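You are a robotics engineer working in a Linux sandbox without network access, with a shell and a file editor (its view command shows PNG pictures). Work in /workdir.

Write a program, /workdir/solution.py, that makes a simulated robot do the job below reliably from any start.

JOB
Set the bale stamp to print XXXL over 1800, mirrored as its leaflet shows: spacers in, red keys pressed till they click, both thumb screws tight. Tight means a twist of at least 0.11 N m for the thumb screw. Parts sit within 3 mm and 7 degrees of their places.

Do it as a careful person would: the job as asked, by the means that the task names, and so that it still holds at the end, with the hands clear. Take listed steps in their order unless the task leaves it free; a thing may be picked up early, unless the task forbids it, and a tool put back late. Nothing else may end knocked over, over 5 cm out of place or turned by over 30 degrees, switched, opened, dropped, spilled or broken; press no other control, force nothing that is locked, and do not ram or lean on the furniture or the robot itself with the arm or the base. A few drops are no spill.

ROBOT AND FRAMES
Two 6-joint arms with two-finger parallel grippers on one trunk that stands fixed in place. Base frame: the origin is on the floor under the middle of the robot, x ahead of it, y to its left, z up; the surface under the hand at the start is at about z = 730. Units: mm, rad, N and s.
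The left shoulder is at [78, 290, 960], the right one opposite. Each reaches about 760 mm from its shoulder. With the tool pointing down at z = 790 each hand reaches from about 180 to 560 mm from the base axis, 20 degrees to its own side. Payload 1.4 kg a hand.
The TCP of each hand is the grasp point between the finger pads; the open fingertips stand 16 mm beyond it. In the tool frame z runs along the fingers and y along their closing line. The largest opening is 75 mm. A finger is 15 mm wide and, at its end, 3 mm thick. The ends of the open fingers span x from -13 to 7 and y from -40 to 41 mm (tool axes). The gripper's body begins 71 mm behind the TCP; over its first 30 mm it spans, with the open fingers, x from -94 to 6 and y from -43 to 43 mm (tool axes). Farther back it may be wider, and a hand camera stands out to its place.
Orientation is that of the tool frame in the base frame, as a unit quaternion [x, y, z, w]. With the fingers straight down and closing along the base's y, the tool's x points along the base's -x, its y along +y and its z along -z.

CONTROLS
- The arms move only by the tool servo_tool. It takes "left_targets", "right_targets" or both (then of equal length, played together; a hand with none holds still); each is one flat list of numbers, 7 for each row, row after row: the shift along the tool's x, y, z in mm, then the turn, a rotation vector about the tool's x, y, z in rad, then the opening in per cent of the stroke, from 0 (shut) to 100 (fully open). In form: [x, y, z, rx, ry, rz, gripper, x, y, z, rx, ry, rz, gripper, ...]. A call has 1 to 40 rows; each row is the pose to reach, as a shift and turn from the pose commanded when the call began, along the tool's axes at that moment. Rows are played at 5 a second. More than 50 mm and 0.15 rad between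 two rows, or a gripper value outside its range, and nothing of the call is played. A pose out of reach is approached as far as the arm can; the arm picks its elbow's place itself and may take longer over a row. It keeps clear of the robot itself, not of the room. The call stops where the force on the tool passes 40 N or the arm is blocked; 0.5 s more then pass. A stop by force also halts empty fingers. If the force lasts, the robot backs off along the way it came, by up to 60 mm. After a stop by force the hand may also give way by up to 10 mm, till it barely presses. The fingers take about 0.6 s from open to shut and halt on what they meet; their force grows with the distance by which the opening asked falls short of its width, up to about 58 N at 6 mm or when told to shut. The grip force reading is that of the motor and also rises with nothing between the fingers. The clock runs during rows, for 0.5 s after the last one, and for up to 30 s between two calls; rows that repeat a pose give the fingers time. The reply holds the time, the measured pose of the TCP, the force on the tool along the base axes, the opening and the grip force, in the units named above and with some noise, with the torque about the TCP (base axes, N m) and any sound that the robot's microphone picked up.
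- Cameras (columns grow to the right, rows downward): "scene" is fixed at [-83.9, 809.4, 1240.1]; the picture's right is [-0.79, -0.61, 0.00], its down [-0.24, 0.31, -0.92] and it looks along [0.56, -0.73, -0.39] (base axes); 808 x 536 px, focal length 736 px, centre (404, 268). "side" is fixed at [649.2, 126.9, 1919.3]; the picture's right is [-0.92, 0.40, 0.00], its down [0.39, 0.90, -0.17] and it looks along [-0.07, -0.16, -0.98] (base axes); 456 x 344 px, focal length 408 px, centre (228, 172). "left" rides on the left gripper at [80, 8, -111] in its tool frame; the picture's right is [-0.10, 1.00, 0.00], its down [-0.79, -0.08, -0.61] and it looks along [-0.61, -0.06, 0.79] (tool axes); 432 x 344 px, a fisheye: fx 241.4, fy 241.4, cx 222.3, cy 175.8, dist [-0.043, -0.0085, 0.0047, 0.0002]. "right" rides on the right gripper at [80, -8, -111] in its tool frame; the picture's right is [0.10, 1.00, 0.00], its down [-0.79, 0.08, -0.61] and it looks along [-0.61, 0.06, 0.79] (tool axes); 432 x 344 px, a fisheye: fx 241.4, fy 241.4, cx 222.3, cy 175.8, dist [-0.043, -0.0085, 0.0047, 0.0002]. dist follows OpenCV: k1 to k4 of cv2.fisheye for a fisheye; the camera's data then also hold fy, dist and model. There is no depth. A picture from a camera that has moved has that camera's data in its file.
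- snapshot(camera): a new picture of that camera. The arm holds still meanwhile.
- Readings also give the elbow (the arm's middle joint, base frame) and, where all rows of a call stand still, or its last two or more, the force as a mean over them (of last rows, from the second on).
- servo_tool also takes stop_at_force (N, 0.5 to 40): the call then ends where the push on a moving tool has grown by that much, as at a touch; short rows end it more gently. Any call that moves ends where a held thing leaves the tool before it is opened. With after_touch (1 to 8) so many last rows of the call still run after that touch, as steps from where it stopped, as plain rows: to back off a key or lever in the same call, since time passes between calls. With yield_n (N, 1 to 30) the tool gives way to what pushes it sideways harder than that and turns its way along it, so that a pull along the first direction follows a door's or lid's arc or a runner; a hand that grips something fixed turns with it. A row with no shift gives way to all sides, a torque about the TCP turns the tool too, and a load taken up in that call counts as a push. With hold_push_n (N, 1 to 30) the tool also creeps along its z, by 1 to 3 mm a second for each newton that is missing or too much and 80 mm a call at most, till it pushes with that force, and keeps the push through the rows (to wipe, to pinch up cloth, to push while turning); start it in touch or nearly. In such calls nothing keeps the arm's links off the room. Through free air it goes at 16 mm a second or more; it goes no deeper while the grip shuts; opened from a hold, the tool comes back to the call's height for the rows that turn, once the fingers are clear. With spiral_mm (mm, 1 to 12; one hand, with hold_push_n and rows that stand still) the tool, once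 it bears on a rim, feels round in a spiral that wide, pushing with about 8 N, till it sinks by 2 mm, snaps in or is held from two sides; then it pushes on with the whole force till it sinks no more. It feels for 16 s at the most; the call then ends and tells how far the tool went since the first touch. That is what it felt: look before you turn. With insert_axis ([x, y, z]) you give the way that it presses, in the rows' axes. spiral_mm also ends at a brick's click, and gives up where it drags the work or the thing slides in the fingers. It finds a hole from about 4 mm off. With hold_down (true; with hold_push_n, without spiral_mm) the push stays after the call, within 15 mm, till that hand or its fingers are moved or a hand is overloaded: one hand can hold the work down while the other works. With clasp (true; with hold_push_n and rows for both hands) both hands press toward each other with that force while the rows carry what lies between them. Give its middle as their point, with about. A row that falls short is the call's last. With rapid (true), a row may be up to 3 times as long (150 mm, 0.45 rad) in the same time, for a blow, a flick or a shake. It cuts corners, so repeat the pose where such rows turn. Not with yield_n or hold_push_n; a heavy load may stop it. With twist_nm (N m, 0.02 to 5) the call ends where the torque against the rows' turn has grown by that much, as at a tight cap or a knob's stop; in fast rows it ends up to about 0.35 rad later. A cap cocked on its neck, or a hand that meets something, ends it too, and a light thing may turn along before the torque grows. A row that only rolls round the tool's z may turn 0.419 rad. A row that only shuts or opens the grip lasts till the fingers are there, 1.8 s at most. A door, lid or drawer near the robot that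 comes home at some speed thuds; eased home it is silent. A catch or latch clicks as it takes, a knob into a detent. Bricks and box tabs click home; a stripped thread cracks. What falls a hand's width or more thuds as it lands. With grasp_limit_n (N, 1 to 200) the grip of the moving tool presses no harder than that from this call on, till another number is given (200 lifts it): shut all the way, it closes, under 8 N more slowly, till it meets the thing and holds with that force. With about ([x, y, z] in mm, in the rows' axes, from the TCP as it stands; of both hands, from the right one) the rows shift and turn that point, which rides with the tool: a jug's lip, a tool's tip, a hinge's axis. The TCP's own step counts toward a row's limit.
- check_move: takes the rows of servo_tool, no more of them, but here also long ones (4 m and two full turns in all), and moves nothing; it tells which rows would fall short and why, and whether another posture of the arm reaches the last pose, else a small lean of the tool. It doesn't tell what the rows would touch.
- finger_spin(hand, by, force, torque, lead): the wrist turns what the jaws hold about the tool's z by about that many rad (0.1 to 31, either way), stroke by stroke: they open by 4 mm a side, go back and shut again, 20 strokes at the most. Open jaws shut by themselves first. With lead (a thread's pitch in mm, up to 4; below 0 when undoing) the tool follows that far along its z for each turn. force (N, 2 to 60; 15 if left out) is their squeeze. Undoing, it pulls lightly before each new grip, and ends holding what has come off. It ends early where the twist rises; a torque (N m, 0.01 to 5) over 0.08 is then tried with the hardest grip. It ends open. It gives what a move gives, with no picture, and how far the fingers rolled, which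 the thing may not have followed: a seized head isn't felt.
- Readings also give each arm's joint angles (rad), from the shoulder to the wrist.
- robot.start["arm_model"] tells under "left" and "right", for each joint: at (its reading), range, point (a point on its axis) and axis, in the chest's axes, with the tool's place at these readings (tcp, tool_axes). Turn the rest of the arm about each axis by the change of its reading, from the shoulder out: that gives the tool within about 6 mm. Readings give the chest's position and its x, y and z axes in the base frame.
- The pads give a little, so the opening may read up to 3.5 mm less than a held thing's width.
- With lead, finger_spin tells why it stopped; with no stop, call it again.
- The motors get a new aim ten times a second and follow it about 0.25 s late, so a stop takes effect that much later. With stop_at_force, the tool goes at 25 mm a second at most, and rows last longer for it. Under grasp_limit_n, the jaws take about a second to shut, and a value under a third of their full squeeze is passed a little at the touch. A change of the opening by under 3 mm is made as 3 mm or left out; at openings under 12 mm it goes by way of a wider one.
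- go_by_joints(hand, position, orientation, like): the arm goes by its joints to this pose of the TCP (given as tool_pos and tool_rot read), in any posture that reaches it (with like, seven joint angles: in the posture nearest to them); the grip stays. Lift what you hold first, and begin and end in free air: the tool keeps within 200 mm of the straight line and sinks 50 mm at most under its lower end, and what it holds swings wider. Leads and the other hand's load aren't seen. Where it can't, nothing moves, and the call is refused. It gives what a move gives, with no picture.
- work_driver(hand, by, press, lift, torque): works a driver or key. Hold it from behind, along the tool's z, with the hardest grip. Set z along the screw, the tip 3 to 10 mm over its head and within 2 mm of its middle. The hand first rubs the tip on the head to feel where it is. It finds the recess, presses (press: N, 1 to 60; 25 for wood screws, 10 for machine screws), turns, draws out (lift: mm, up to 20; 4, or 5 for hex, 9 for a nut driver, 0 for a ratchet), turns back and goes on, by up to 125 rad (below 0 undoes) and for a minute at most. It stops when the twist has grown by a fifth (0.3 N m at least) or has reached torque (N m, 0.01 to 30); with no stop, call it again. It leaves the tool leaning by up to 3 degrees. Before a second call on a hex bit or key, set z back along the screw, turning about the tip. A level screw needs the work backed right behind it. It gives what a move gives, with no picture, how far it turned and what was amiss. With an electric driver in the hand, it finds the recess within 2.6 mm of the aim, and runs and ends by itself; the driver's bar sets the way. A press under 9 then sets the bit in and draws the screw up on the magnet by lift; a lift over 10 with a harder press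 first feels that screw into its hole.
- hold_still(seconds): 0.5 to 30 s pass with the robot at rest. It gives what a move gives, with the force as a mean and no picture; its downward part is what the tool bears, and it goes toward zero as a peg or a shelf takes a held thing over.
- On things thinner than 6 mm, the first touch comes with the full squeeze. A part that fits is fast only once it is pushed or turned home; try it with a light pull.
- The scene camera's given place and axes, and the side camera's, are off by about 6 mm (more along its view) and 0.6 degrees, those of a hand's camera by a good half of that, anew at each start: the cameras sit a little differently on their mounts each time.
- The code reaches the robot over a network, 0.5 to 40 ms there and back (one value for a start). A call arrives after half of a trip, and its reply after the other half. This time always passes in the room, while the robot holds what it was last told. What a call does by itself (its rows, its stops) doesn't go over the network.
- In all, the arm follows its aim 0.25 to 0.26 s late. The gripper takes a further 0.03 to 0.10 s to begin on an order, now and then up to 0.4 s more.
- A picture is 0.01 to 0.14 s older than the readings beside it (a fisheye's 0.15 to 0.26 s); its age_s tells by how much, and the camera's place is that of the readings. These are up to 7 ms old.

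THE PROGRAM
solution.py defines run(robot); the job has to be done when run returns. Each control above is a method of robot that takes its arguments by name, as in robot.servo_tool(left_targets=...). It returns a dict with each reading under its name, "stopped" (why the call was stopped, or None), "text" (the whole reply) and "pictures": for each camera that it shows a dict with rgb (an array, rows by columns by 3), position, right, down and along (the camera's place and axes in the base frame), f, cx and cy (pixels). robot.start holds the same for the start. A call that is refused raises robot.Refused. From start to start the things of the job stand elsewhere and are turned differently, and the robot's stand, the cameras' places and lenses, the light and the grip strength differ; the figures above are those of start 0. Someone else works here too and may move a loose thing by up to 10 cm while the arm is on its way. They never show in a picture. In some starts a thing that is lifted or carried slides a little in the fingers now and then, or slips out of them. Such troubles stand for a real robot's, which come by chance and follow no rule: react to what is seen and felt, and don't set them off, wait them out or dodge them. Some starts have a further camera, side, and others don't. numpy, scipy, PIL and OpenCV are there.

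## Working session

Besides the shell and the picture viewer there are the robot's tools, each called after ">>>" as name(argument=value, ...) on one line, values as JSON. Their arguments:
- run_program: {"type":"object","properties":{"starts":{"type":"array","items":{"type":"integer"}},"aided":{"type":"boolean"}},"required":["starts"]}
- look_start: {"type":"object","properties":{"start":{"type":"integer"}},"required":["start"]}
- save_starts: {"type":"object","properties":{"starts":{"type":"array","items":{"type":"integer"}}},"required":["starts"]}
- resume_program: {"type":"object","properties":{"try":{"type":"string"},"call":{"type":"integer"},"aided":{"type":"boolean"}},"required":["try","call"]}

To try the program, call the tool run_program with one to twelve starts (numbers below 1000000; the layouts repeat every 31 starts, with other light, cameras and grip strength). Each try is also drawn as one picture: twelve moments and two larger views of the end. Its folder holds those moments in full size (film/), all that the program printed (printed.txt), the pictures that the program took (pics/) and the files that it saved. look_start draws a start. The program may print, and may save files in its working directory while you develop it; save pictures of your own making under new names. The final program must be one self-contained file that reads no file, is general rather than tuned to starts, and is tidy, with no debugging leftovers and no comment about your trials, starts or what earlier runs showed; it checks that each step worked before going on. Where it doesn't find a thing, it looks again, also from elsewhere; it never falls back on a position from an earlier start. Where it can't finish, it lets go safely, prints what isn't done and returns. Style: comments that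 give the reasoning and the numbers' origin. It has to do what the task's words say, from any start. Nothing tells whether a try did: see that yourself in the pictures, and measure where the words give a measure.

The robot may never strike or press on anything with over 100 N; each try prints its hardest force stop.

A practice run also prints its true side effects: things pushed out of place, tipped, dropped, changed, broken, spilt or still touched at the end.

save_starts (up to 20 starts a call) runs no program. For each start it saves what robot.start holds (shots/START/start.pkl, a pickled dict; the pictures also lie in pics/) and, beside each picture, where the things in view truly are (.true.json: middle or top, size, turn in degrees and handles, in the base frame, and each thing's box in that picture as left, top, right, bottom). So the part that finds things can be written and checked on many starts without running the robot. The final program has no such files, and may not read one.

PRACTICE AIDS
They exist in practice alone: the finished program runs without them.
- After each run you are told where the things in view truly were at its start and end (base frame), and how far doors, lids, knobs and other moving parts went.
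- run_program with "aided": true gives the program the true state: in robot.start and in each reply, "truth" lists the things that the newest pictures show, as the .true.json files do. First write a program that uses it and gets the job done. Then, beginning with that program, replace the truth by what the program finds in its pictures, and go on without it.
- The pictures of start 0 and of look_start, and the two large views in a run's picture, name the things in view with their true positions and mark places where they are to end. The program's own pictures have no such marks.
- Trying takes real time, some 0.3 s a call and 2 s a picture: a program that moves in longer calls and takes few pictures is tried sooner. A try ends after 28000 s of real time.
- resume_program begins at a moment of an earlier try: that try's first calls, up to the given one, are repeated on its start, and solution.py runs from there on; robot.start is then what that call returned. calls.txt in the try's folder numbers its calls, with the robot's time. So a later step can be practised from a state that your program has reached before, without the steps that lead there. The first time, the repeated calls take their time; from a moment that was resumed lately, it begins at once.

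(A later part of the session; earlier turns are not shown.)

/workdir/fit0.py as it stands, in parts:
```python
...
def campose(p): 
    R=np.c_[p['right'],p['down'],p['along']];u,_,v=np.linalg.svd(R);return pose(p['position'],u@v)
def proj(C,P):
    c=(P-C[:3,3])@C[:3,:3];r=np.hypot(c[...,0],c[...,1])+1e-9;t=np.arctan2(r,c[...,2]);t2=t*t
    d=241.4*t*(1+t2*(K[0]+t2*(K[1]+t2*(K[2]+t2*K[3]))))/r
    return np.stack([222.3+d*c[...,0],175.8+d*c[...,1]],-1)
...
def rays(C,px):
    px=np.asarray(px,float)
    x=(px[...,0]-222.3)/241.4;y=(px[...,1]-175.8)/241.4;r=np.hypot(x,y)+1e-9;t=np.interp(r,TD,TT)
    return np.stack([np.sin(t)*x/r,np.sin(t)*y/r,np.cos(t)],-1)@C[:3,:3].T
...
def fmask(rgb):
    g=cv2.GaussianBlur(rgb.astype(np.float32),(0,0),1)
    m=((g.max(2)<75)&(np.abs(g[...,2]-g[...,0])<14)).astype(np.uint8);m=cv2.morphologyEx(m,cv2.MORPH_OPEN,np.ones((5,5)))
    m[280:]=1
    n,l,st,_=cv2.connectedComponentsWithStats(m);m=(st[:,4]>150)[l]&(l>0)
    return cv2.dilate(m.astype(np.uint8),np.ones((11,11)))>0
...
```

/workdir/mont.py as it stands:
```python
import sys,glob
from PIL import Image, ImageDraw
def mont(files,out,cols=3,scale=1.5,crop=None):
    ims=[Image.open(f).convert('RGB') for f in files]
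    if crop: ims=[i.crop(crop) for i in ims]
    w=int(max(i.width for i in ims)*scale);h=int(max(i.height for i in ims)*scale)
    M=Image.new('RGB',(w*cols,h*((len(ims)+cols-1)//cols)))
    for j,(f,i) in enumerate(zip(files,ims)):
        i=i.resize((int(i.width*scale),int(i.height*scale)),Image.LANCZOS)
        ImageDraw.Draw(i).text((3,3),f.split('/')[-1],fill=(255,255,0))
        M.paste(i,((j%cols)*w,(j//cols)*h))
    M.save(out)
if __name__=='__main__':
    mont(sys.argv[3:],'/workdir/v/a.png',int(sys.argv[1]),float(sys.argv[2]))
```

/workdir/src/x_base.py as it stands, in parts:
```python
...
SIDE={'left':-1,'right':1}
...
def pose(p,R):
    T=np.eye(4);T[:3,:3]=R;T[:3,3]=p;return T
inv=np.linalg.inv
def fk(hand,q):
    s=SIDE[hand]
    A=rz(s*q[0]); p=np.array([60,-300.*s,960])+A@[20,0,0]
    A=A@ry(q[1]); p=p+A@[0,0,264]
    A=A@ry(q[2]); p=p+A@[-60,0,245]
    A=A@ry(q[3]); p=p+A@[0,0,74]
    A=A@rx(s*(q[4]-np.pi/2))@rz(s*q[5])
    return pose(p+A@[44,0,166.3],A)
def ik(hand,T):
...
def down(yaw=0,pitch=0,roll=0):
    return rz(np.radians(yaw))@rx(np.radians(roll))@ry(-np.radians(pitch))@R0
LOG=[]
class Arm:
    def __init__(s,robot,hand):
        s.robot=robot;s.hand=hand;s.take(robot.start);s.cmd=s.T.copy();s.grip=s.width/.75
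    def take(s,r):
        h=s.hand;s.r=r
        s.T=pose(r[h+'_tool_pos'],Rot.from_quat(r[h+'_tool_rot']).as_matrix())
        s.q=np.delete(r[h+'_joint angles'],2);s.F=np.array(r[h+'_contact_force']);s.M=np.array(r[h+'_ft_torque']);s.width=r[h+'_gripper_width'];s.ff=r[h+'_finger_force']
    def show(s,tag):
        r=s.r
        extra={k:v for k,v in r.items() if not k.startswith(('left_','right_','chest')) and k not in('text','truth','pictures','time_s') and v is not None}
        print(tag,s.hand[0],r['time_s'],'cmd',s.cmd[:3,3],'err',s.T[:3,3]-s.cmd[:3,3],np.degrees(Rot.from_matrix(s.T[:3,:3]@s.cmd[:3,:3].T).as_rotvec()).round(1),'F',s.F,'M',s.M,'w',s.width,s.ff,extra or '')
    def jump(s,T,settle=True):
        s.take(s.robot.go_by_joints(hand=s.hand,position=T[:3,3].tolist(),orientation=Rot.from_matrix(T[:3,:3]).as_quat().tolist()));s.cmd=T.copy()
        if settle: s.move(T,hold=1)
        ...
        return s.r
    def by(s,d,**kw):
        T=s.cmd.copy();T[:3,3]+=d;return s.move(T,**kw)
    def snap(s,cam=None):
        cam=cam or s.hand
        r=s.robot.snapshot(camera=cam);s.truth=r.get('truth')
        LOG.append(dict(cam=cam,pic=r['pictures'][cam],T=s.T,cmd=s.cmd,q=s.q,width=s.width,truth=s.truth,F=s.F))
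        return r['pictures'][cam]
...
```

```bash
cd /workdir; python3 - <<'E'
s=open('src/x_base.py').read()
s=s.replace("not k.startswith(('left_','right_','chest'))","not k.startswith(('left_','right_','chest','left joints','right joints','stopped in'))")
s=s.replace("    def by(s","""    def play(s,Ts,**kw):
        rows=[]
        for T in Ts:
            D=inv(s.cmd)@T;rows+=[*D[:3,3],*Rot.from_matrix(D[:3,:3]).as_rotvec(),s.grip]
        s.take(s.robot.servo_tool(**{s.hand+'_targets':[float(x) for x in rows]},**kw));s.cmd=Ts[-1].copy();s.show('play')
    def dither(s,amps,sg=(0.1,1,-1,1,1,1)):
        q=ik(s.hand,s.cmd);T=s.cmd.copy()
        s.play([fk(s.hand,q+a*1e-3*np.array(sg)) for a in amps]+[T])
    def by(s""")
s=s.replace("LOG=[]","LOG=[]\nOUT=open('out.txt','w')\n_print=print\ndef print(*a): _print(*a,file=OUT,flush=True)\n")
open('src/x_base.py','w').write(s)
E
cat > src/x3.py <<'E'
def main(robot):
    t0=time.time()
    L=Arm(robot,'left');R=Arm(robot,'right')
    R.jump(pose([280,-380,930],down()))
    rng=np.random.default_rng(int(L.T[0,3]*10))
    pats=[[0,0],[a*(-1)**k for k,a in enumerate(np.linspace(24,4,10))],np.repeat([a*(-1)**k for k,a in enumerate(np.linspace(18,5,8))],2),[a*(-1)**k for k,a in enumerate(np.linspace(24,4,20))]]
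    for A in (L,R):
        s=-SIDE[A.hand];k=0
        while k<32:
            p=[rng.uniform(280,540),s*rng.uniform(-80,300),rng.uniform(815,900)]
            T=pose(p,down(-s*25+rng.uniform(-80,80),rng.uniform(-15,25),rng.uniform(-10,10)));q=ik(A.hand,T)
            if q is None or q[2]<.6 or abs(q[3])>1.45 or abs(q[5])>1.95 or q[1]<.2: continue
            try: A.jump(T,False)
            except robot.Refused as e: print(e);continue
            A.dither(pats[k%4]);A.snap();LOG[-1]['pat']=k%4;k+=1
        A.jump(pose([280,380*s,930],down()))
    _print(time.time()-t0)
E
cat src/x_base.py src/x3.py > solution.py
```

```text
(no output)
```

>>> run_program(starts=[20,22,25], aided=true)

```text
start 20: the program ran to its end; ended at 282 s after 198 calls; force stops 0; side effects: none; picture: runs/007_start20/film.png
truly, at the start (base frame, mm): letter x type middle [468.0, 236.0, 752.0], turned 111.0 degrees; letter x type middle [536.0, 162.0, 752.0], turned 3.0 degrees; letter x type middle [470.0, 89.0, 752.0], turned -32.0 degrees; letter l type middle [260.0, 149.0, 742.0], turned -179.0 degrees; spacer block middle [351.0, -40.0, 750.0], turned -90.0 degrees; figure one type middle [329.0, 268.0, 752.0], turned -115.0 degrees; figure eight type middle [297.0, -247.0, 752.0], turned 62.0 degrees; figure nought type middle [552.0, 90.0, 752.0], turned 143.0 degrees; figure nought type middle [366.0, 168.0, 752.0], turned -121.0 degrees; spacer block middle [572.0, -242.0, 750.0], turned 95.0 degrees; locking key middle [592.0, -299.0, 751.0], turned -129.0 degrees; locking key middle [363.0, -175.0, 751.0], turned -77.0 degrees; thumb screw middle [420.0, -286.0, 751.0], turned -161.0 degrees; thumb screw middle [590.0, -179.0, 751.0], turned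 -90.0 degrees; blue work board middle [435.0, -50.0, 742.0], turned -90.0 degrees; stamp type holder middle [495.0, -89.0, 749.0], turned -90.0 degrees
truly, at the end (base frame, mm): letter x type middle [468.0, 236.0, 752.0], turned 111.0 degrees; letter x type middle [536.0, 162.0, 752.0], turned 3.0 degrees; letter x type middle [470.0, 89.0, 752.0], turned -32.0 degrees; letter l type middle [260.0, 149.0, 742.0], turned -179.0 degrees; spacer block middle [351.0, -40.0, 750.0], turned -90.0 degrees; figure one type middle [329.0, 268.0, 752.0], turned -115.0 degrees; figure eight type middle [297.0, -247.0, 752.0], turned 62.0 degrees; figure nought type middle [552.0, 90.0, 752.0], turned 143.0 degrees; figure nought type middle [424.0, 235.0, 752.0], turned -110.0 degrees; spacer block middle [572.0, -242.0, 750.0], turned 95.0 degrees; locking key middle [592.0, -299.0, 751.0], turned -129.0 degrees; locking key middle [363.0, -175.0, 751.0], turned -77.0 degrees; thumb screw middle [420.0, -286.0, 751.0], turned -161.0 degrees; thumb screw middle [590.0, -179.0, 751.0], turned -90.0 degrees; spare label bundle middle [335.0, -428.0, 742.0], turned -84.0 degrees; thread reel middle [415.0, -430.0, 757.0], turned 90.0 degrees
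162.6893916130066

start 22: the program ran to its end; ended at 283 s after 198 calls; force stops 0; side effects: none; picture: runs/007_start22/film.png
truly, at the start (base frame, mm): letter x type middle [462.0, -185.0, 752.0], turned -125.0 degrees; letter x type middle [408.0, 18.0, 752.0], turned 20.0 degrees; letter x type middle [373.0, 162.0, 752.0], turned -54.0 degrees; letter l type middle [617.0, 61.0, 752.0], turned 79.0 degrees; spacer block middle [628.0, -234.0, 750.0], turned -26.0 degrees; figure one type middle [508.0, 213.0, 752.0], turned -94.0 degrees; figure eight type middle [341.0, -136.0, 752.0], turned 56.0 degrees; figure nought type middle [412.0, 83.0, 752.0], turned 36.0 degrees; figure nought type middle [406.0, 245.0, 741.0], turned -168.0 degrees; spacer block middle [321.0, -214.0, 750.0], turned 123.0 degrees; locking key middle [647.0, -160.0, 751.0], turned -112.0 degrees; locking key middle [425.0, -76.0, 751.0], turned -132.0 degrees; thumb screw middle [639.0, -114.0, 751.0], turned 63.0 degrees; thumb screw middle [389.0, -147.0, 751.0], turned 179.0 degrees; spare label bundle middle [385.0, -478.0, 742.0], turned -84.0 degrees; blue work board middle [485.0, -100.0, 742.0], turned -90.0 degrees
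truly, at the end (base frame, mm): letter x type middle [462.0, -185.0, 752.0], turned -125.0 degrees; letter x type middle [408.0, 18.0, 752.0], turned 20.0 degrees; letter x type middle [373.0, 162.0, 752.0], turned -54.0 degrees; letter l type middle [617.0, 61.0, 752.0], turned 79.0 degrees; spacer block middle [628.0, -234.0, 750.0], turned -26.0 degrees; figure one type middle [508.0, 213.0, 752.0], turned -94.0 degrees; figure eight type middle [341.0, -136.0, 752.0], turned 56.0 degrees; figure nought type middle [412.0, 83.0, 752.0], turned 36.0 degrees; figure nought type middle [406.0, 245.0, 741.0], turned -168.0 degrees; spacer block middle [321.0, -214.0, 750.0], turned 123.0 degrees; locking key middle [647.0, -160.0, 751.0], turned -112.0 degrees; locking key middle [425.0, -76.0, 751.0], turned -132.0 degrees; thumb screw middle [639.0, -114.0, 751.0], turned 63.0 degrees; thumb screw middle [389.0, -147.0, 751.0], turned 179.0 degrees; spare label bundle middle [385.0, -478.0, 742.0], turned -84.0 degrees; thread reel middle [465.0, -480.0, 757.0], turned 90.0 degrees
167.63932275772095

start 25: the program crashed; ended at 4 s after 4 calls; force stops 0; side effects: none; picture: runs/007_start25/film.png
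truly, at the start (base frame, mm): letter x type middle [195.0, 365.0, 740.0], turned 120.0 degrees; letter x type middle [254.0, 56.0, 752.0], turned -95.0 degrees; letter x type middle [297.0, 385.0, 752.0], turned 17.0 degrees; letter l type middle [296.0, 448.0, 739.0], turned 38.0 degrees; spacer block middle [320.0, -63.0, 750.0], turned 45.0 degrees; figure one type middle [326.0, 326.0, 752.0], turned 13.0 degrees; figure eight type middle [488.0, 246.0, 752.0], turned -16.0 degrees; figure nought type middle [497.0, 343.0, 752.0], turned -139.0 degrees; figure nought type middle [259.0, 126.0, 752.0], turned 125.0 degrees; spacer block middle [327.0, -11.0, 750.0], turned 174.0 degrees; locking key middle [300.0, 66.0, 751.0], turned -118.0 degrees; locking key middle [357.0, 59.0, 751.0], turned 50.0 degrees; thumb screw middle [531.0, 53.0, 751.0], turned 55.0 degrees; thumb screw middle [265.0, -100.0, 751.0], turned -23.0 degrees; letter m type middle [335.0, 164.0, 752.0], turned -95.0 degrees; blue work board middle [385.0, 100.0, 742.0], turned -90.0 degrees
truly, at the end (base frame, mm): letter x type middle [195.0, 365.0, 740.0], turned 120.0 degrees; letter x type middle [254.0, 56.0, 752.0], turned -95.0 degrees; letter x type middle [297.0, 385.0, 752.0], turned 17.0 degrees; letter l type middle [296.0, 448.0, 739.0], turned 38.0 degrees; spacer block middle [320.0, -63.0, 750.0], turned 45.0 degrees; figure one type middle [326.0, 326.0, 752.0], turned 13.0 degrees; figure eight type middle [488.0, 246.0, 752.0], turned -16.0 degrees; figure nought type middle [497.0, 343.0, 752.0], turned -139.0 degrees; figure nought type middle [259.0, 126.0, 752.0], turned 125.0 degrees; spacer block middle [327.0, -11.0, 750.0], turned 174.0 degrees; locking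 key middle [300.0, 66.0, 751.0], turned -118.0 degrees; locking key middle [357.0, 59.0, 751.0], turned 50.0 degrees; thumb screw middle [531.0, 53.0, 751.0], turned 55.0 degrees; thumb screw middle [265.0, -100.0, 751.0], turned -23.0 degrees; small square tray middle [320.0, -390.0, 741.0], turned -90.0 degrees; spare label bundle middle [285.0, -278.0, 742.0], turned -84.0 degrees
Traceback (most recent call last):
  File "solution.py", line 83, in run
    try: main(robot)
         ~~~~^^^^^^^
  File "solution.py", line 99, in main
    A.dither(pats[k%4]);A.snap();LOG[-1]['pat']=k%4;k+=1
    ~~~~~~~~^^^^^^^^^^^
  File "solution.py", line 74, in dither
    s.play([fk(s.hand,q+a*1e-3*np.array(sg)) for a in amps]+[T])
    ~~~~~~^^^^^^^^^^^^^^^^^^^^^^^^^^^^^^^^^^^^^^^^^^^^^^^^^^^^^^
  File "solution.py", line 71, in play
    s.take(s.robot.servo_tool(**{s.hand+'_targets':[float(x) for x in rows]},**kw));s.cmd=Ts[-1].copy();s.show('play')
           ~~~~~~~~~~~~~~~~~~^^^^^^^^^^^^^^^^^^^^^^^^^^^^^^^^^^^^^^^^^^^^^^^^^^^^^
Refused: 100.13333333333333 is not a number from 0 to 100
```

```bash
cd /workdir; cat > t1.py <<'E'
from fit0 import *
import glob
np.set_printoptions(precision=1)
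for f in sorted(glob.glob('runs/*/log.pkl'))[-3:]:
  L=pickle.load(open(f,'rb'))
  for h in ('left','right'):
    X=np.mean([inv(l['T'])@campose(l['pic']) for l in L if l['cam']==h],0)
    for pat in range(4):
        E=np.array([np.r_[1000*(ik(h,campose(l['pic'])@inv(X))-ik(h,l['cmd'])),l['T'][:3,3]-l['cmd'][:3,3]] for l in L if l['cam']==h and l['pat']==pat])
        print(h,pat,E.mean(0),E.std(0))
E
python3 t1.py
```

```text
numpy/_core/fromnumeric.py:3860: RuntimeWarning: Mean of empty slice.
  return _methods._mean(a, axis=axis, dtype=dtype,
numpy/_core/_methods.py:144: RuntimeWarning: invalid value encountered in scalar divide
  ret = ret.dtype.type(ret / rcount)
/workdir/t1.py:10: RuntimeWarning: Mean of empty slice.
  print(h,pat,E.mean(0),E.std(0))
numpy/_core/_methods.py:222: RuntimeWarning: Degrees of freedom <= 0 for slice
  ret = _var(a, axis=axis, dtype=dtype, out=out, ddof=ddof,
numpy/_core/_methods.py:180: RuntimeWarning: invalid value encountered in divide
  arrmean = um.true_divide(arrmean, div, out=arrmean,
numpy/_core/_methods.py:214: RuntimeWarning: invalid value encountered in scalar divide
  ret = ret.dtype.type(ret / rcount)
```

```bash
cd /workdir; sed -i 's/s.grip=s.width\/.75$/s.grip=min(100,s.width\/.75)/' src/x_base.py; ls -la runs/007_start20; sed -i "s/sorted(glob.glob('runs\/\*\/log.pkl'))\[-3:\]/glob.glob('runs\/007_start2[02]\/log.pkl')/" t1.py; python3 t1.py 2>&1 | tail -20; head -5 runs/007_start20/out.txt
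```

```text
total 29688
drwxr-xr-x 4 agent agent     4096 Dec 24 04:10 .
drwxr-xr-x 9 agent agent     4096 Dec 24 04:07 ..
-rw-r--r-- 1 agent agent     4372 Jan  1  1970 calls.txt
drwxr-xr-x 2 agent agent     4096 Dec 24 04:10 film
-rw-r--r-- 1 agent agent  1602723 Jan  1  1970 film.png
-rw-r--r-- 1 agent agent 28744085 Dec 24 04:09 log.pkl
-rw-r--r-- 1 agent agent     8819 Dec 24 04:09 out.txt
drwxr-xr-x 2 agent agent     4096 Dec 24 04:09 pics
-rw-r--r-- 1 agent agent       18 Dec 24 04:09 printed.txt
-rw-r--r-- 1 agent agent     5115 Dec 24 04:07 solution.py
mv r 2.1 cmd [ 280. -380.  930.] err [-1.2  0.6 -0.1] [ 0.   0.3 -0.3] F [ 0.7 -0.8  0.1] M [ 0.04  0.03 -0.01] w 74.9 0.0 
play l 4.4 cmd [431.04 230.5  843.22] err [-0.84 -1.2   0.88] [-0.5 -0.2  0.7] F [-1.   0.  -0.2] M [-0.04  0.03  0.01] w 74.9 0.1 
play l 8.4 cmd [360.32 238.89 842.76] err [-1.42  0.11  0.74] [ 0.   0.1 -0.2] F [-0.2  0.2  0.4] M [ 0.    0.01 -0.02] w 74.9 0.1 
play l 13.4 cmd [461.48  38.02 877.3 ] err [-0.38 -0.52  1.2 ] [-0.   0.   0.1] F [1.3 0.2 0.4] M [ 0.    0.02 -0.04] w 74.9 0.1 
play l 19.6 cmd [480.35 211.77 875.02] err [-1.15  0.13  0.08] [0.2 0.3 0.2] F [ 2.  -0.8 -0.7] M [ 0.02  0.   -0.01] w 74.9 0.2 
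```

```bash
cd /workdir; cat t1.py | head -5; python3 t1.py; df -h /workdir | tail -1
```

```text
from fit0 import *
import glob
np.set_printoptions(precision=1)
for f in glob.glob('runs/007_start2[02]/log.pkl'):
  L=pickle.load(open(f,'rb'))
/dev/vda        252G  1.7G   80G   3% /
```

```bash
cd /workdir; cat out.txt
```

```text
left 0 [-0.8  0.3  2.5 -0.7 -0.9  0.2 -0.8  0.4 -0.7] [0.8 4.  2.6 7.1 6.6 9.1 1.3 1.2 1.3]
left 1 [ 0.1  1.5 -2.6  0.2  1.6 -0.7  0.5  0.2 -0. ] [0.6 1.9 5.  1.8 1.4 1.9 1.2 0.5 1.5]
left 2 [-1.1 -0.8  3.2 -1.3 -0.9 -0.6 -0.5  0.4 -0.4] [1.4 1.2 2.9 2.2 0.9 1.7 0.8 0.7 0.7]
left 3 [-0.2 -0.6  4.3 -1.2  1.2  0.4 -0.9  0.4 -0.8] [1.4 2.5 3.8 2.  1.1 1.1 0.7 0.7 0.8]
right 0 [ 0.5 -0.9  3.8 -6.8  0.6  1.2  0.1 -0.  -0.6] [0.9 4.4 4.2 4.3 8.7 8.1 1.1 1.3 1.3]
right 1 [ 0.6  0.3  2.7  0.6  2.6  1.3 -0.7 -0.9 -0.9] [0.9 2.5 4.6 2.7 1.8 1.1 0.7 0.7 0.5]
right 2 [ 0.9 -0.5  3.2 -1.6  0.6 -0.2 -0.4 -0.1 -0.7] [1.4 4.  8.6 4.7 0.8 1.5 0.6 0.9 0.8]
right 3 [-0.2 -0.4  1.1 -0.5  1.7  1.2 -0.1 -0.4 -0.1] [1.5 3.7 3.7 3.3 1.6 1.2 1.  0.9 1.3]
left 0 [-0.4 -1.   2.2  0.2  1.1 -0.5 -0.7  0.5 -0.2] [ 1.2  5.1  4.2  3.5  6.5 11.3  1.4  1.   1. ]
left 1 [-0.5 -1.1  2.  -0.9  1.1 -1.2  0.1  0.3  0.1] [1.2 2.1 4.1 2.4 1.1 1.5 1.  0.5 1. ]
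left 2 [ 0.1 -1.   1.7  0.  -0.  -0.  -0.5 -0.2  0.1] [1.3 1.7 4.7 2.4 0.8 1.2 0.9 0.4 1. ]
left 3 [ 0.8 -1.   1.1 -1.4  1.2  1.6 -0.1 -0.2  0.2] [0.9 3.1 5.7 2.8 1.4 2.5 1.2 0.6 0.7]
right 0 [ 1.2  0.8 -0.9  1.9  3.9  2.9 -0.5 -0.7 -0.2] [1.1 4.  4.5 6.3 7.9 8.8 1.6 1.5 1.2]
right 1 [ 1.6 -0.1 -1.1  0.7  2.2  2.5  0.   0.2  0.4] [0.6 2.7 6.9 2.2 1.7 2.2 1.1 0.7 0.9]
right 2 [ 0.2  0.5  2.9 -2.3  0.2  0.  -0.2 -0.2 -0.9] [1.9 2.6 3.6 2.4 1.2 2.5 0.9 0.8 0.8]
right 3 [ 0.8 -0.1  2.6 -0.1  1.3  1.5 -0.6 -0.6 -0.4] [0.8 1.2 3.2 1.6 1.2 1.  0.9 0.7 0.7]
```

```bash
cd /workdir; cat > fit2.py <<'E'
from fit0 import *
del print
D,Cs=pickle.load(open('fit0.pkl','rb'))
L=pickle.load(open('runs/006_start4/log.pkl','rb'))
V=[l['pic']['rgb'] for l in L[:10]]+[cv2.imread(f'runs/004_start0/pics/{k}_left.png')[...,::-1] for k in('002','004','006','013')]
S=2.5
u,v=np.meshgrid(np.arange(-340,340,1/S),np.arange(185,-185,-1/S))
acc=0;wt=0;col=0
for j in (0,1,3,5,6,7,8,10,11,12,13):
    P=np.stack([u,v-60,0*u],-1)
    p=proj(Cs[j],P).astype(np.float32)
    g=V[j].astype(np.float32).mean(2);r=(cv2.GaussianBlur(g,(0,0),.7)-cv2.GaussianBlur(g,(0,0),2)).clip(-4,4)
    m=cv2.remap((~fmask(V[j])).astype(np.float32),p[...,0],p[...,1],cv2.INTER_LINEAR)/np.linalg.norm(P-Cs[j][:3,3],axis=2)**3
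    acc=acc+m*cv2.remap(r,p[...,0],p[...,1],cv2.INTER_CUBIC);wt=wt+m
a=acc/(wt+1e-12)
cv2.imwrite('v/a.png',(128+a*40).clip(0,255))
from scipy.signal import find_peaks
pu=np.mean(a[(v[:,0]<0)&(v[:,0]>-100)],0);print(u[0][find_peaks(pu,height=.2,distance=8)[0]])
pv=np.mean(a[:,(u[0]<-110)&(u[0]>-250)],1);print(v[:,0][find_peaks(pv,height=.15,distance=8)[0]])
E
python3 fit2.py
```

```text
[-322.8 -300.4 -250.4 -200.  -187.2 -178.  -150.  -140.  -119.2 -100.   -85.6  -78.8  -61.2  -49.6    0.8   51.2  101.6  151.6  184.   201.6  216.4  224.8  232.4  252.   301.6  323.6]
[ 183.8  166.6  150.6  100.6   50.2   32.2    0.2  -23.8  -38.2  -49.8  -92.2  -99.8 -141.  -151.  -167.8][ WARN:0@2.894] global loadsave.cpp:1063 imwrite_ Unsupported depth image for selected encoder is fallbacked to CV_8U.
```

View /workdir/v/a.png

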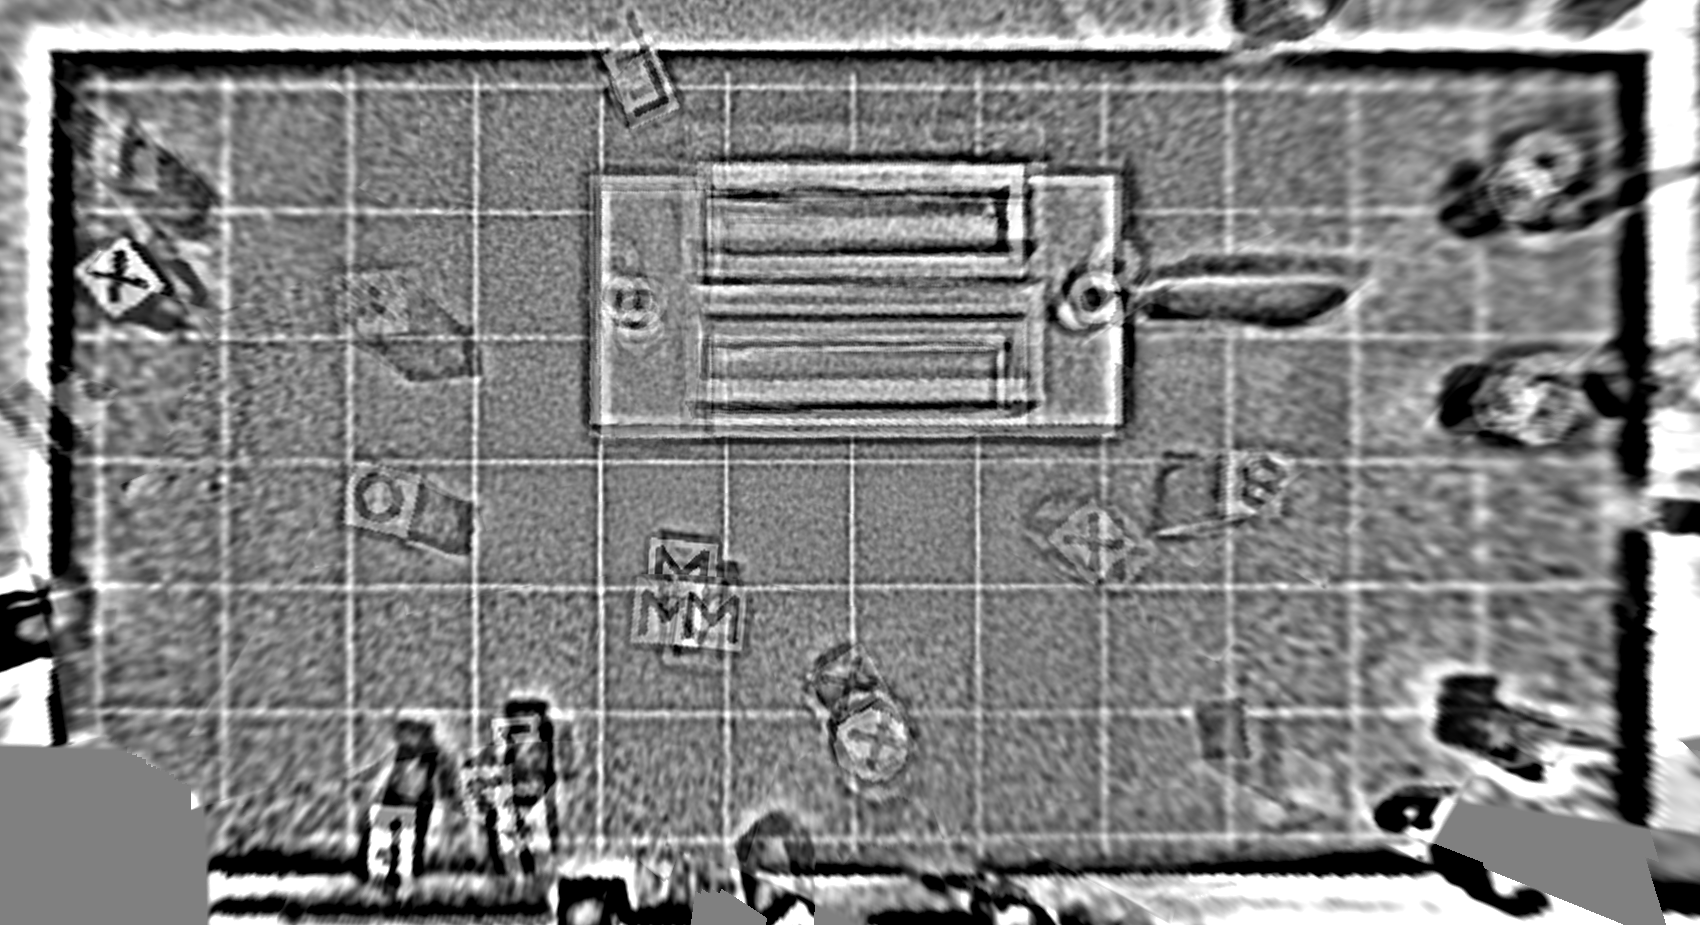

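```bash
cd /workdir; cat > t2.py <<'E'
from fit0 import *
del print
L=pickle.load(open('runs/006_start4/log.pkl','rb'))
def up(im,g=.6):
    im=(255*(im/255.)**g).astype(np.uint8)[110:344,60:400]
    im=cv2.resize(im,None,fx=2.8,fy=2.8,interpolation=cv2.INTER_CUBIC)
    for x in range(60,400,20):
        cv2.putText(im,str(x),(int((x-60+.5)*2.8)-10,10),0,.35,(0,0,255))
        for y in range(120,344,20): cv2.circle(im,(int((x-60+.5)*2.8),int((y-110+.5)*2.8)),1,(0,0,255),-1); cv2.putText(im,str(y),(0,int((y-110+.5)*2.8)),0,.35,(0,0,255))
    return im
m=[np.mean([cv2.imread(f'shots/{s}/pics/000_{h}.png') for s in range(39)],0) for h in('left','right')]
o=[up(m[0]),up(m[1]),up(cv2.imread('runs/004_start0/pics/006_left.png')),up(cv2.imread('runs/004_start0/pics/021_right.png'))]
cv2.imwrite('v/a.png',np.vstack([np.hstack(o[:2]),np.hstack(o[2:])]))
a=cv2.imread('shots/8/pics/000_scene.png')[80:280,270:520];b=cv2.imread('shots/4/pics/000_scene.png')[110:250,200:375];c=cv2.imread('shots/6/pics/000_scene.png')[130:330,558:808]
cv2.imwrite('v/b.png',np.hstack([(255*(cv2.resize(i,(625,500),interpolation=cv2.INTER_CUBIC)/255.)**.6).astype(np.uint8) for i in (a,b,c)]))
E
python3 t2.py
```

```text
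(no output)
```

View /workdir/v/a.png

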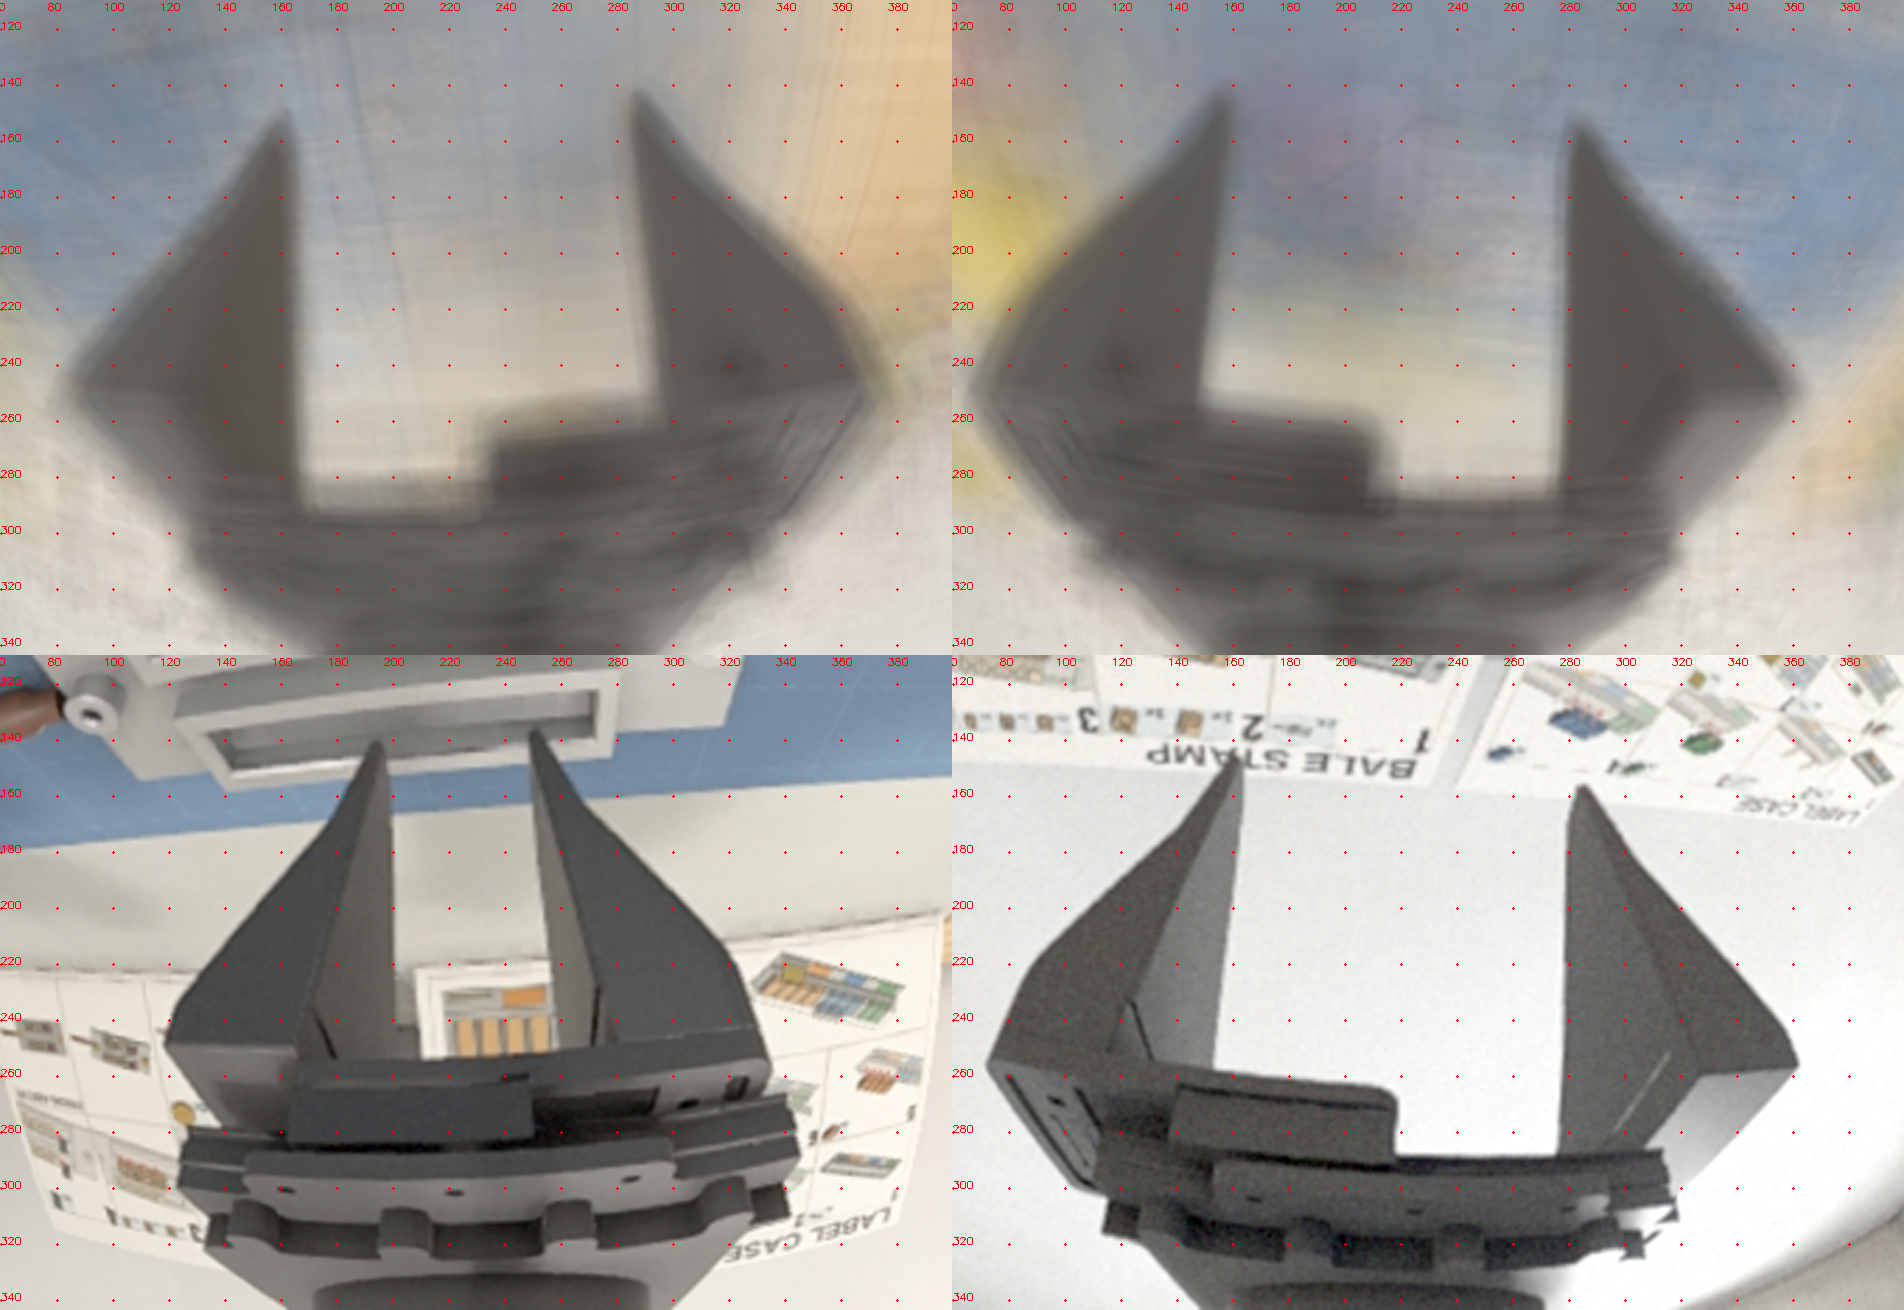

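View /workdir/v/b.png

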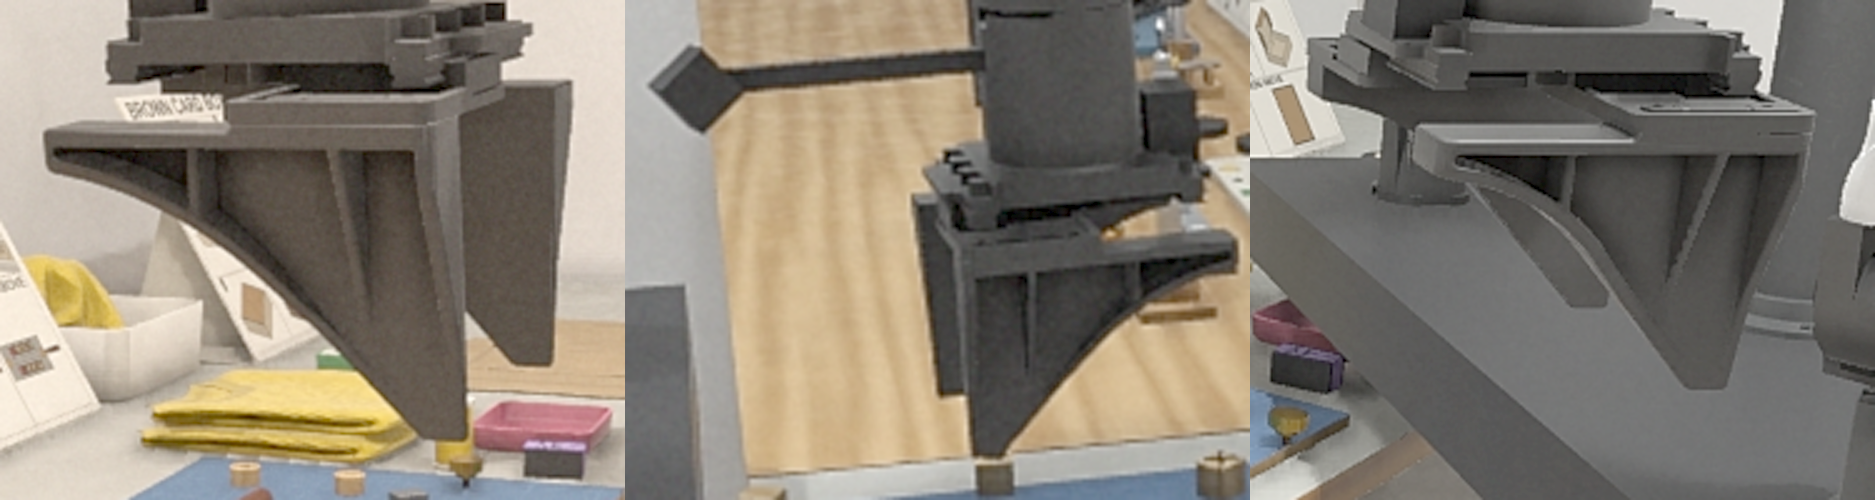

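```bash
cd /workdir; cat > t3.py <<'E'
from fit0 import *
del print
V=[];Xs={'left':[],'right':[]}
for s in range(39):
    d=pickle.load(open(f'shots/{s}/start.pkl','rb'))
    for h in Xs:
        T=pose(d[h+'_tool_pos'],Rot.from_quat(d[h+'_tool_rot']).as_matrix());Xs[h].append(inv(T)@campose(d['pictures'][h]));V.append((h,d['pictures'][h]['rgb'],75.))
np.set_printoptions(precision=4)
X={}
for h in Xs: X[h]=np.mean(Xs[h],0);print(X[h],np.std(Xs[h],0)[:3,3],np.degrees(Rot.from_matrix(X[h][:3,:3]).as_euler('ZXZ')))
np.set_printoptions(precision=2)
def bp(h,px,ax,val):
    d=rays(X[h],px);o=X[h][:3,3];return o+d*((val-o[ax])/d[...,ax])[...,None]
for h in X:
    m=np.mean([cv2.GaussianBlur(r,(0,0),.7).max(2)<85 for hh,r,_ in V if hh==h],0)>.5
    for y in (142,146,150,154,158,165,172,180,190,200,210,220,230,240,250,270):
        e=np.nonzero(np.diff(m[y,60:385].astype(int)))[0]+60.5
        for x in e:
            sg=1 if x>222 else -1
            inner=(m[y,int(x-.5)]==(sg<0))
            print(h[0],y,x,'in' if inner else 'out',bp(h,[x,y],1,sg*37.5).round(1) if inner else bp(h,[x,y],0,6.).round(1),end=' | ')
        print()
E
python3 t3.py | sed 's/  */ /g'
```

```text
[[ -0.0976 -0.7872 -0.6089 80.391 ]
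 [ 0.9952 -0.077 -0.0599 7.956 ]
 [ 0.0003 -0.6118 0.791 -110.1845]
 [ 0. 0. 0. 1. ]] [0.3166 0.1842 0.3283] [-84.3794 37.7208 179.9749]
[[ 0.0977 -0.7871 -0.609 80.5724]
 [ 0.9952 0.0772 0.06 -7.9201]
 [ -0.0002 -0.612 0.7909 -110.6369]
 [ 0. 0. 0. 1. ]] [0.4178 0.4567 0.179 ] [ -95.6224 37.7317 -179.981 ]

l 146 285.5 in [ 8.2 37.5 7. ] | l 146 290.5 out [ 6. 41.5 10.3] | 
l 150 283.5 in [ 2.7 37.5 11.5] | l 150 294.5 out [ 6. 42.8 5.6] | 
l 154 157.5 out [ 6. -40.1 13.9] | l 154 159.5 in [ 7.9 -37.5 10.5] | l 154 283.5 in [ 0.2 37.5 11. ] | l 154 297.5 out [ 6. 43.5 1.3] | 
l 158 153.5 out [ 6. -41.7 9.6] | l 158 163.5 in [ 1.5 -37.5 15.6] | l 158 283.5 in [-2.4 37.5 10.5] | l 158 300.5 out [ 6. 44.1 -2.9] | 
l 165 148.5 out [ 6. -43.2 2.4] | l 165 165.5 in [ -4. -37.5 15.7] | l 165 283.5 in [-6.9 37.5 9.4] | l 165 306.5 out [ 6. 45.7 -9.8] | 
l 172 144.5 out [ 6. -43.9 -4.4] | l 172 165.5 in [ -7. -37.5 12. ] | l 172 284.5 in [-9.5 37.5 5.6] | l 172 313.5 out [ 6. 47.7 -16.3] | 
l 180 138.5 out [ 6. -45.7 -11.5] | l 180 166.5 in [-11.7 -37.5 9.6] | l 180 285.5 in [-12.6 37.5 1.6] | l 180 322.5 out [ 6. 50.5 -23.2] | 
l 190 129.5 out [ 6. -48.7 -19.6] | l 190 166.5 in [-15.6 -37.5 4.2] | l 190 287.5 in [-14.8 37.5 -5.2] | l 190 333.5 out [ 6. 53.7 -31.2] | 
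l 200 121.5 out [ 6. -51.1 -27.2] | l 200 166.5 in [-19.4 -37.5 -1.2] | l 200 288.5 in [-18.7 37.5 -9.8] | l 200 343.5 out [ 6. 56.3 -38.6] | 
l 210 111.5 out [ 6. -54.6 -34.3] | l 210 166.5 in [-23. -37.5 -6.5] | l 210 289.5 in [-22.4 37.5 -14.5] | l 210 354.5 out [ 6. 59.3 -45.6] | 
l 220 103.5 out [ 6. -56.9 -41.1] | l 220 166.5 in [-26.5 -37.5 -12. ] | l 220 290.5 in [-25.9 37.5 -19.4] | l 220 362.5 out [ 6. 60.9 -52. ] | 
l 230 94.5 out [ 6. -59.8 -47.6] | l 230 167.5 in [-31.4 -37.5 -16.1] | l 230 291.5 in [-29.1 37.5 -24.3] | l 230 369.5 out [ 6. 62. -58.] | 
l 240 86.5 out [ 6. -62.1 -53.9] | l 240 166.5 in [-32.9 -37.5 -22.9] | l 240 292.5 in [-32.2 37.5 -29.4] | l 240 373.5 out [ 6. 61.7 -63.4] | 
l 250 84.5 out [ 6. -60.9 -59.7] | l 250 167.5 in [-37.6 -37.5 -27.3] | l 250 291.5 in [-39.8 37.5 -31.3] | l 250 371.5 out [ 6. 58.8 -67.9] | 
l 270 99.5 out [ 6. -48.9 -69.2] | l 270 167.5 in [-43.2 -37.5 -38.6] | l 270 232.5 in [ 668.9 37.5 -446.6] | l 270 358.5 out [ 6. 49.9 -75.2] | 

r 146 152.5 out [ 6. -42.5 10. ] | r 146 159.5 in [ 7.7 -37.5 7.7] | 
r 150 148.5 out [ 6. -43.8 5.3] | r 150 161.5 in [ 2.1 -37.5 12.3] | 
r 154 145.5 out [ 6. -44.4 0.9] | r 154 161.5 in [ -0.5 -37.5 11.8] | r 154 281.5 in [ 4. 37.5 16.3] | r 154 286.5 out [ 6. 39.8 13.6] | 
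r 158 142.5 out [ 6. -45.1 -3.3] | r 158 161.5 in [ -3.1 -37.5 11.2] | r 158 279.5 in [-0.2 37.5 18. ] | r 158 290.5 out [ 6. 41.5 9.3] | 
r 165 136.5 out [ 6. -46.6 -10.2] | r 165 161.5 in [ -7.6 -37.5 10.1] | r 165 278.5 in [-4.6 37.5 16.2] | r 165 295.5 out [ 6. 42.9 2.1] | 
r 172 129.5 out [ 6. -48.6 -16.7] | r 172 159.5 in [ -8.3 -37.5 3.8] | r 172 278.5 in [-7.6 37.5 12.5] | r 172 299.5 out [ 6. 43.7 -4.7] | 
r 180 120.5 out [ 6. -51.4 -23.6] | r 180 159.5 in [-13.4 -37.5 2.2] | r 180 278.5 in [-10.9 37.5 8.3] | r 180 305.5 out [ 6. 45.4 -11.8] | 
r 190 109.5 out [ 6. -54.6 -31.7] | r 190 157.5 in [-15.5 -37.5 -4.7] | r 190 277.5 in [-16.3 37.5 4.7] | r 190 314.5 out [ 6. 48.5 -19.9] | 
r 200 98.5 out [ 6. -57.7 -39.1] | r 200 156.5 in [-19.5 -37.5 -9.3] | r 200 278.5 in [-18.6 37.5 -2.4] | r 200 324.5 out [ 6. 52.1 -27.4] | 
r 210 87.5 out [ 6. -60.7 -46.2] | r 210 154.5 in [-21.1 -37.5 -16. ] | r 210 278.5 in [-22.2 37.5 -7.7] | r 210 334.5 out [ 6. 55.7 -34.6] | 
r 220 80.5 out [ 6. -61.8 -52.5] | r 220 152.5 in [-22.5 -37.5 -22.7] | r 220 277.5 in [-27.2 37.5 -11.7] | r 220 341.5 out [ 6. 57.3 -41.4] | 
r 230 74.5 out [ 6. -62.4 -58.4] | r 230 151.5 in [-25.7 -37.5 -27.5] | r 230 277.5 in [-30.5 37.5 -17.2] | r 230 351.5 out [ 6. 60.9 -48. ] | 
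r 240 69.5 out [ 6. -62.6 -64. ] | r 240 150.5 in [-28.8 -37.5 -32.4] | r 240 277.5 in [-33.6 37.5 -22.7] | r 240 358.5 out [ 6. 62.6 -54.3] | 
r 250 67.5 out [ 6. -61.5 -68.9] | r 250 151.5 in [-36. -37.5 -34.3] | r 250 277.5 in [-36.6 37.5 -28.3] | r 250 360.5 out [ 6. 61.3 -60.1] | 
r 270 78.5 out [ 6. -53.1 -76.4] | r 270 212.5 in [ 647.7 -37.5 -434.8] | r 270 276.5 in [-43.9 37.5 -38.6] | r 270 323.5 out [ 6. 38.8 -68.5] | r 270 324.5 in [ 8.8 37.5 -70.2] | r 270 325.5 out [ 6. 39.7 -68.6] | 
```

```bash
cd /workdir; cat > t4.py <<'E'
from fit0 import *
del print
for h in('left','right','scene'):
  A=[]
  for s in range(39):
    g=cv2.imread(f'shots/{s}/pics/000_{h}.png')[...,::-1].astype(np.float32)
    b=cv2.GaussianBlur(g,(0,0),1)+3;l=np.log(b[...,2]/b[...,0]);m=(l>.3)&(b[...,2]>50)
    m=cv2.erode(m.astype(np.uint8),np.ones((7,7)))>0
    gr=(abs(l)<.25)&(b.min(2)>110)
    A.append([*np.median(g[m],0),np.median(l[m]),np.median(l[gr]),np.median(np.log(b[...,1]/b[...,0])[gr]),1.48*np.median(abs((g-b+3).mean(2)[m]))])
  A=np.array(A);print(h);print(np.percentile(A,[0,10,50,90,100],0),A[:,3].argmin(),A[:,6].argmax())
E
python3 t4.py; python3 mont.py 6 0.75 $(for s in 1 2 3 5 6 8 9 13 14 15 16 17 18 21 23; do echo shots/$s/pics/000_{right,left}.png; done)
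```

```text
left
[[ 59.    78.   101.     0.37  -0.24  -0.11   0.54]
 [ 60.8   82.   104.8    0.43  -0.18  -0.08   0.58]
 [ 72.    94.   123.     0.53  -0.1   -0.03   0.86]
 [ 96.2  127.2  157.     0.6   -0.03   0.     1.64]
 [132.   167.   205.     0.65   0.02   0.03   1.81]] 36 19
right
[[ 54.    72.    96.     0.36  -0.23  -0.12   0.5 ]
 [ 62.    82.4  104.6    0.42  -0.21  -0.1    0.62]
 [ 72.    98.   123.     0.53  -0.09  -0.02   1.04]
 [ 84.2  113.2  149.4    0.59  -0.03   0.     1.58]
 [ 95.   118.   154.     0.64   0.01   0.02   1.77]] 37 27
scene
[[ 55.    72.    90.     0.34  -0.23  -0.12   0.78]
 [ 59.8   78.8  101.8    0.42  -0.16  -0.08   0.9 ]
 [ 71.    92.   117.     0.52  -0.1   -0.04   1.33]
 [ 88.4  119.   153.4    0.57  -0.04  -0.     1.77]
 [105.   128.   166.     0.67   0.03   0.04   2.09]] 26 29
```

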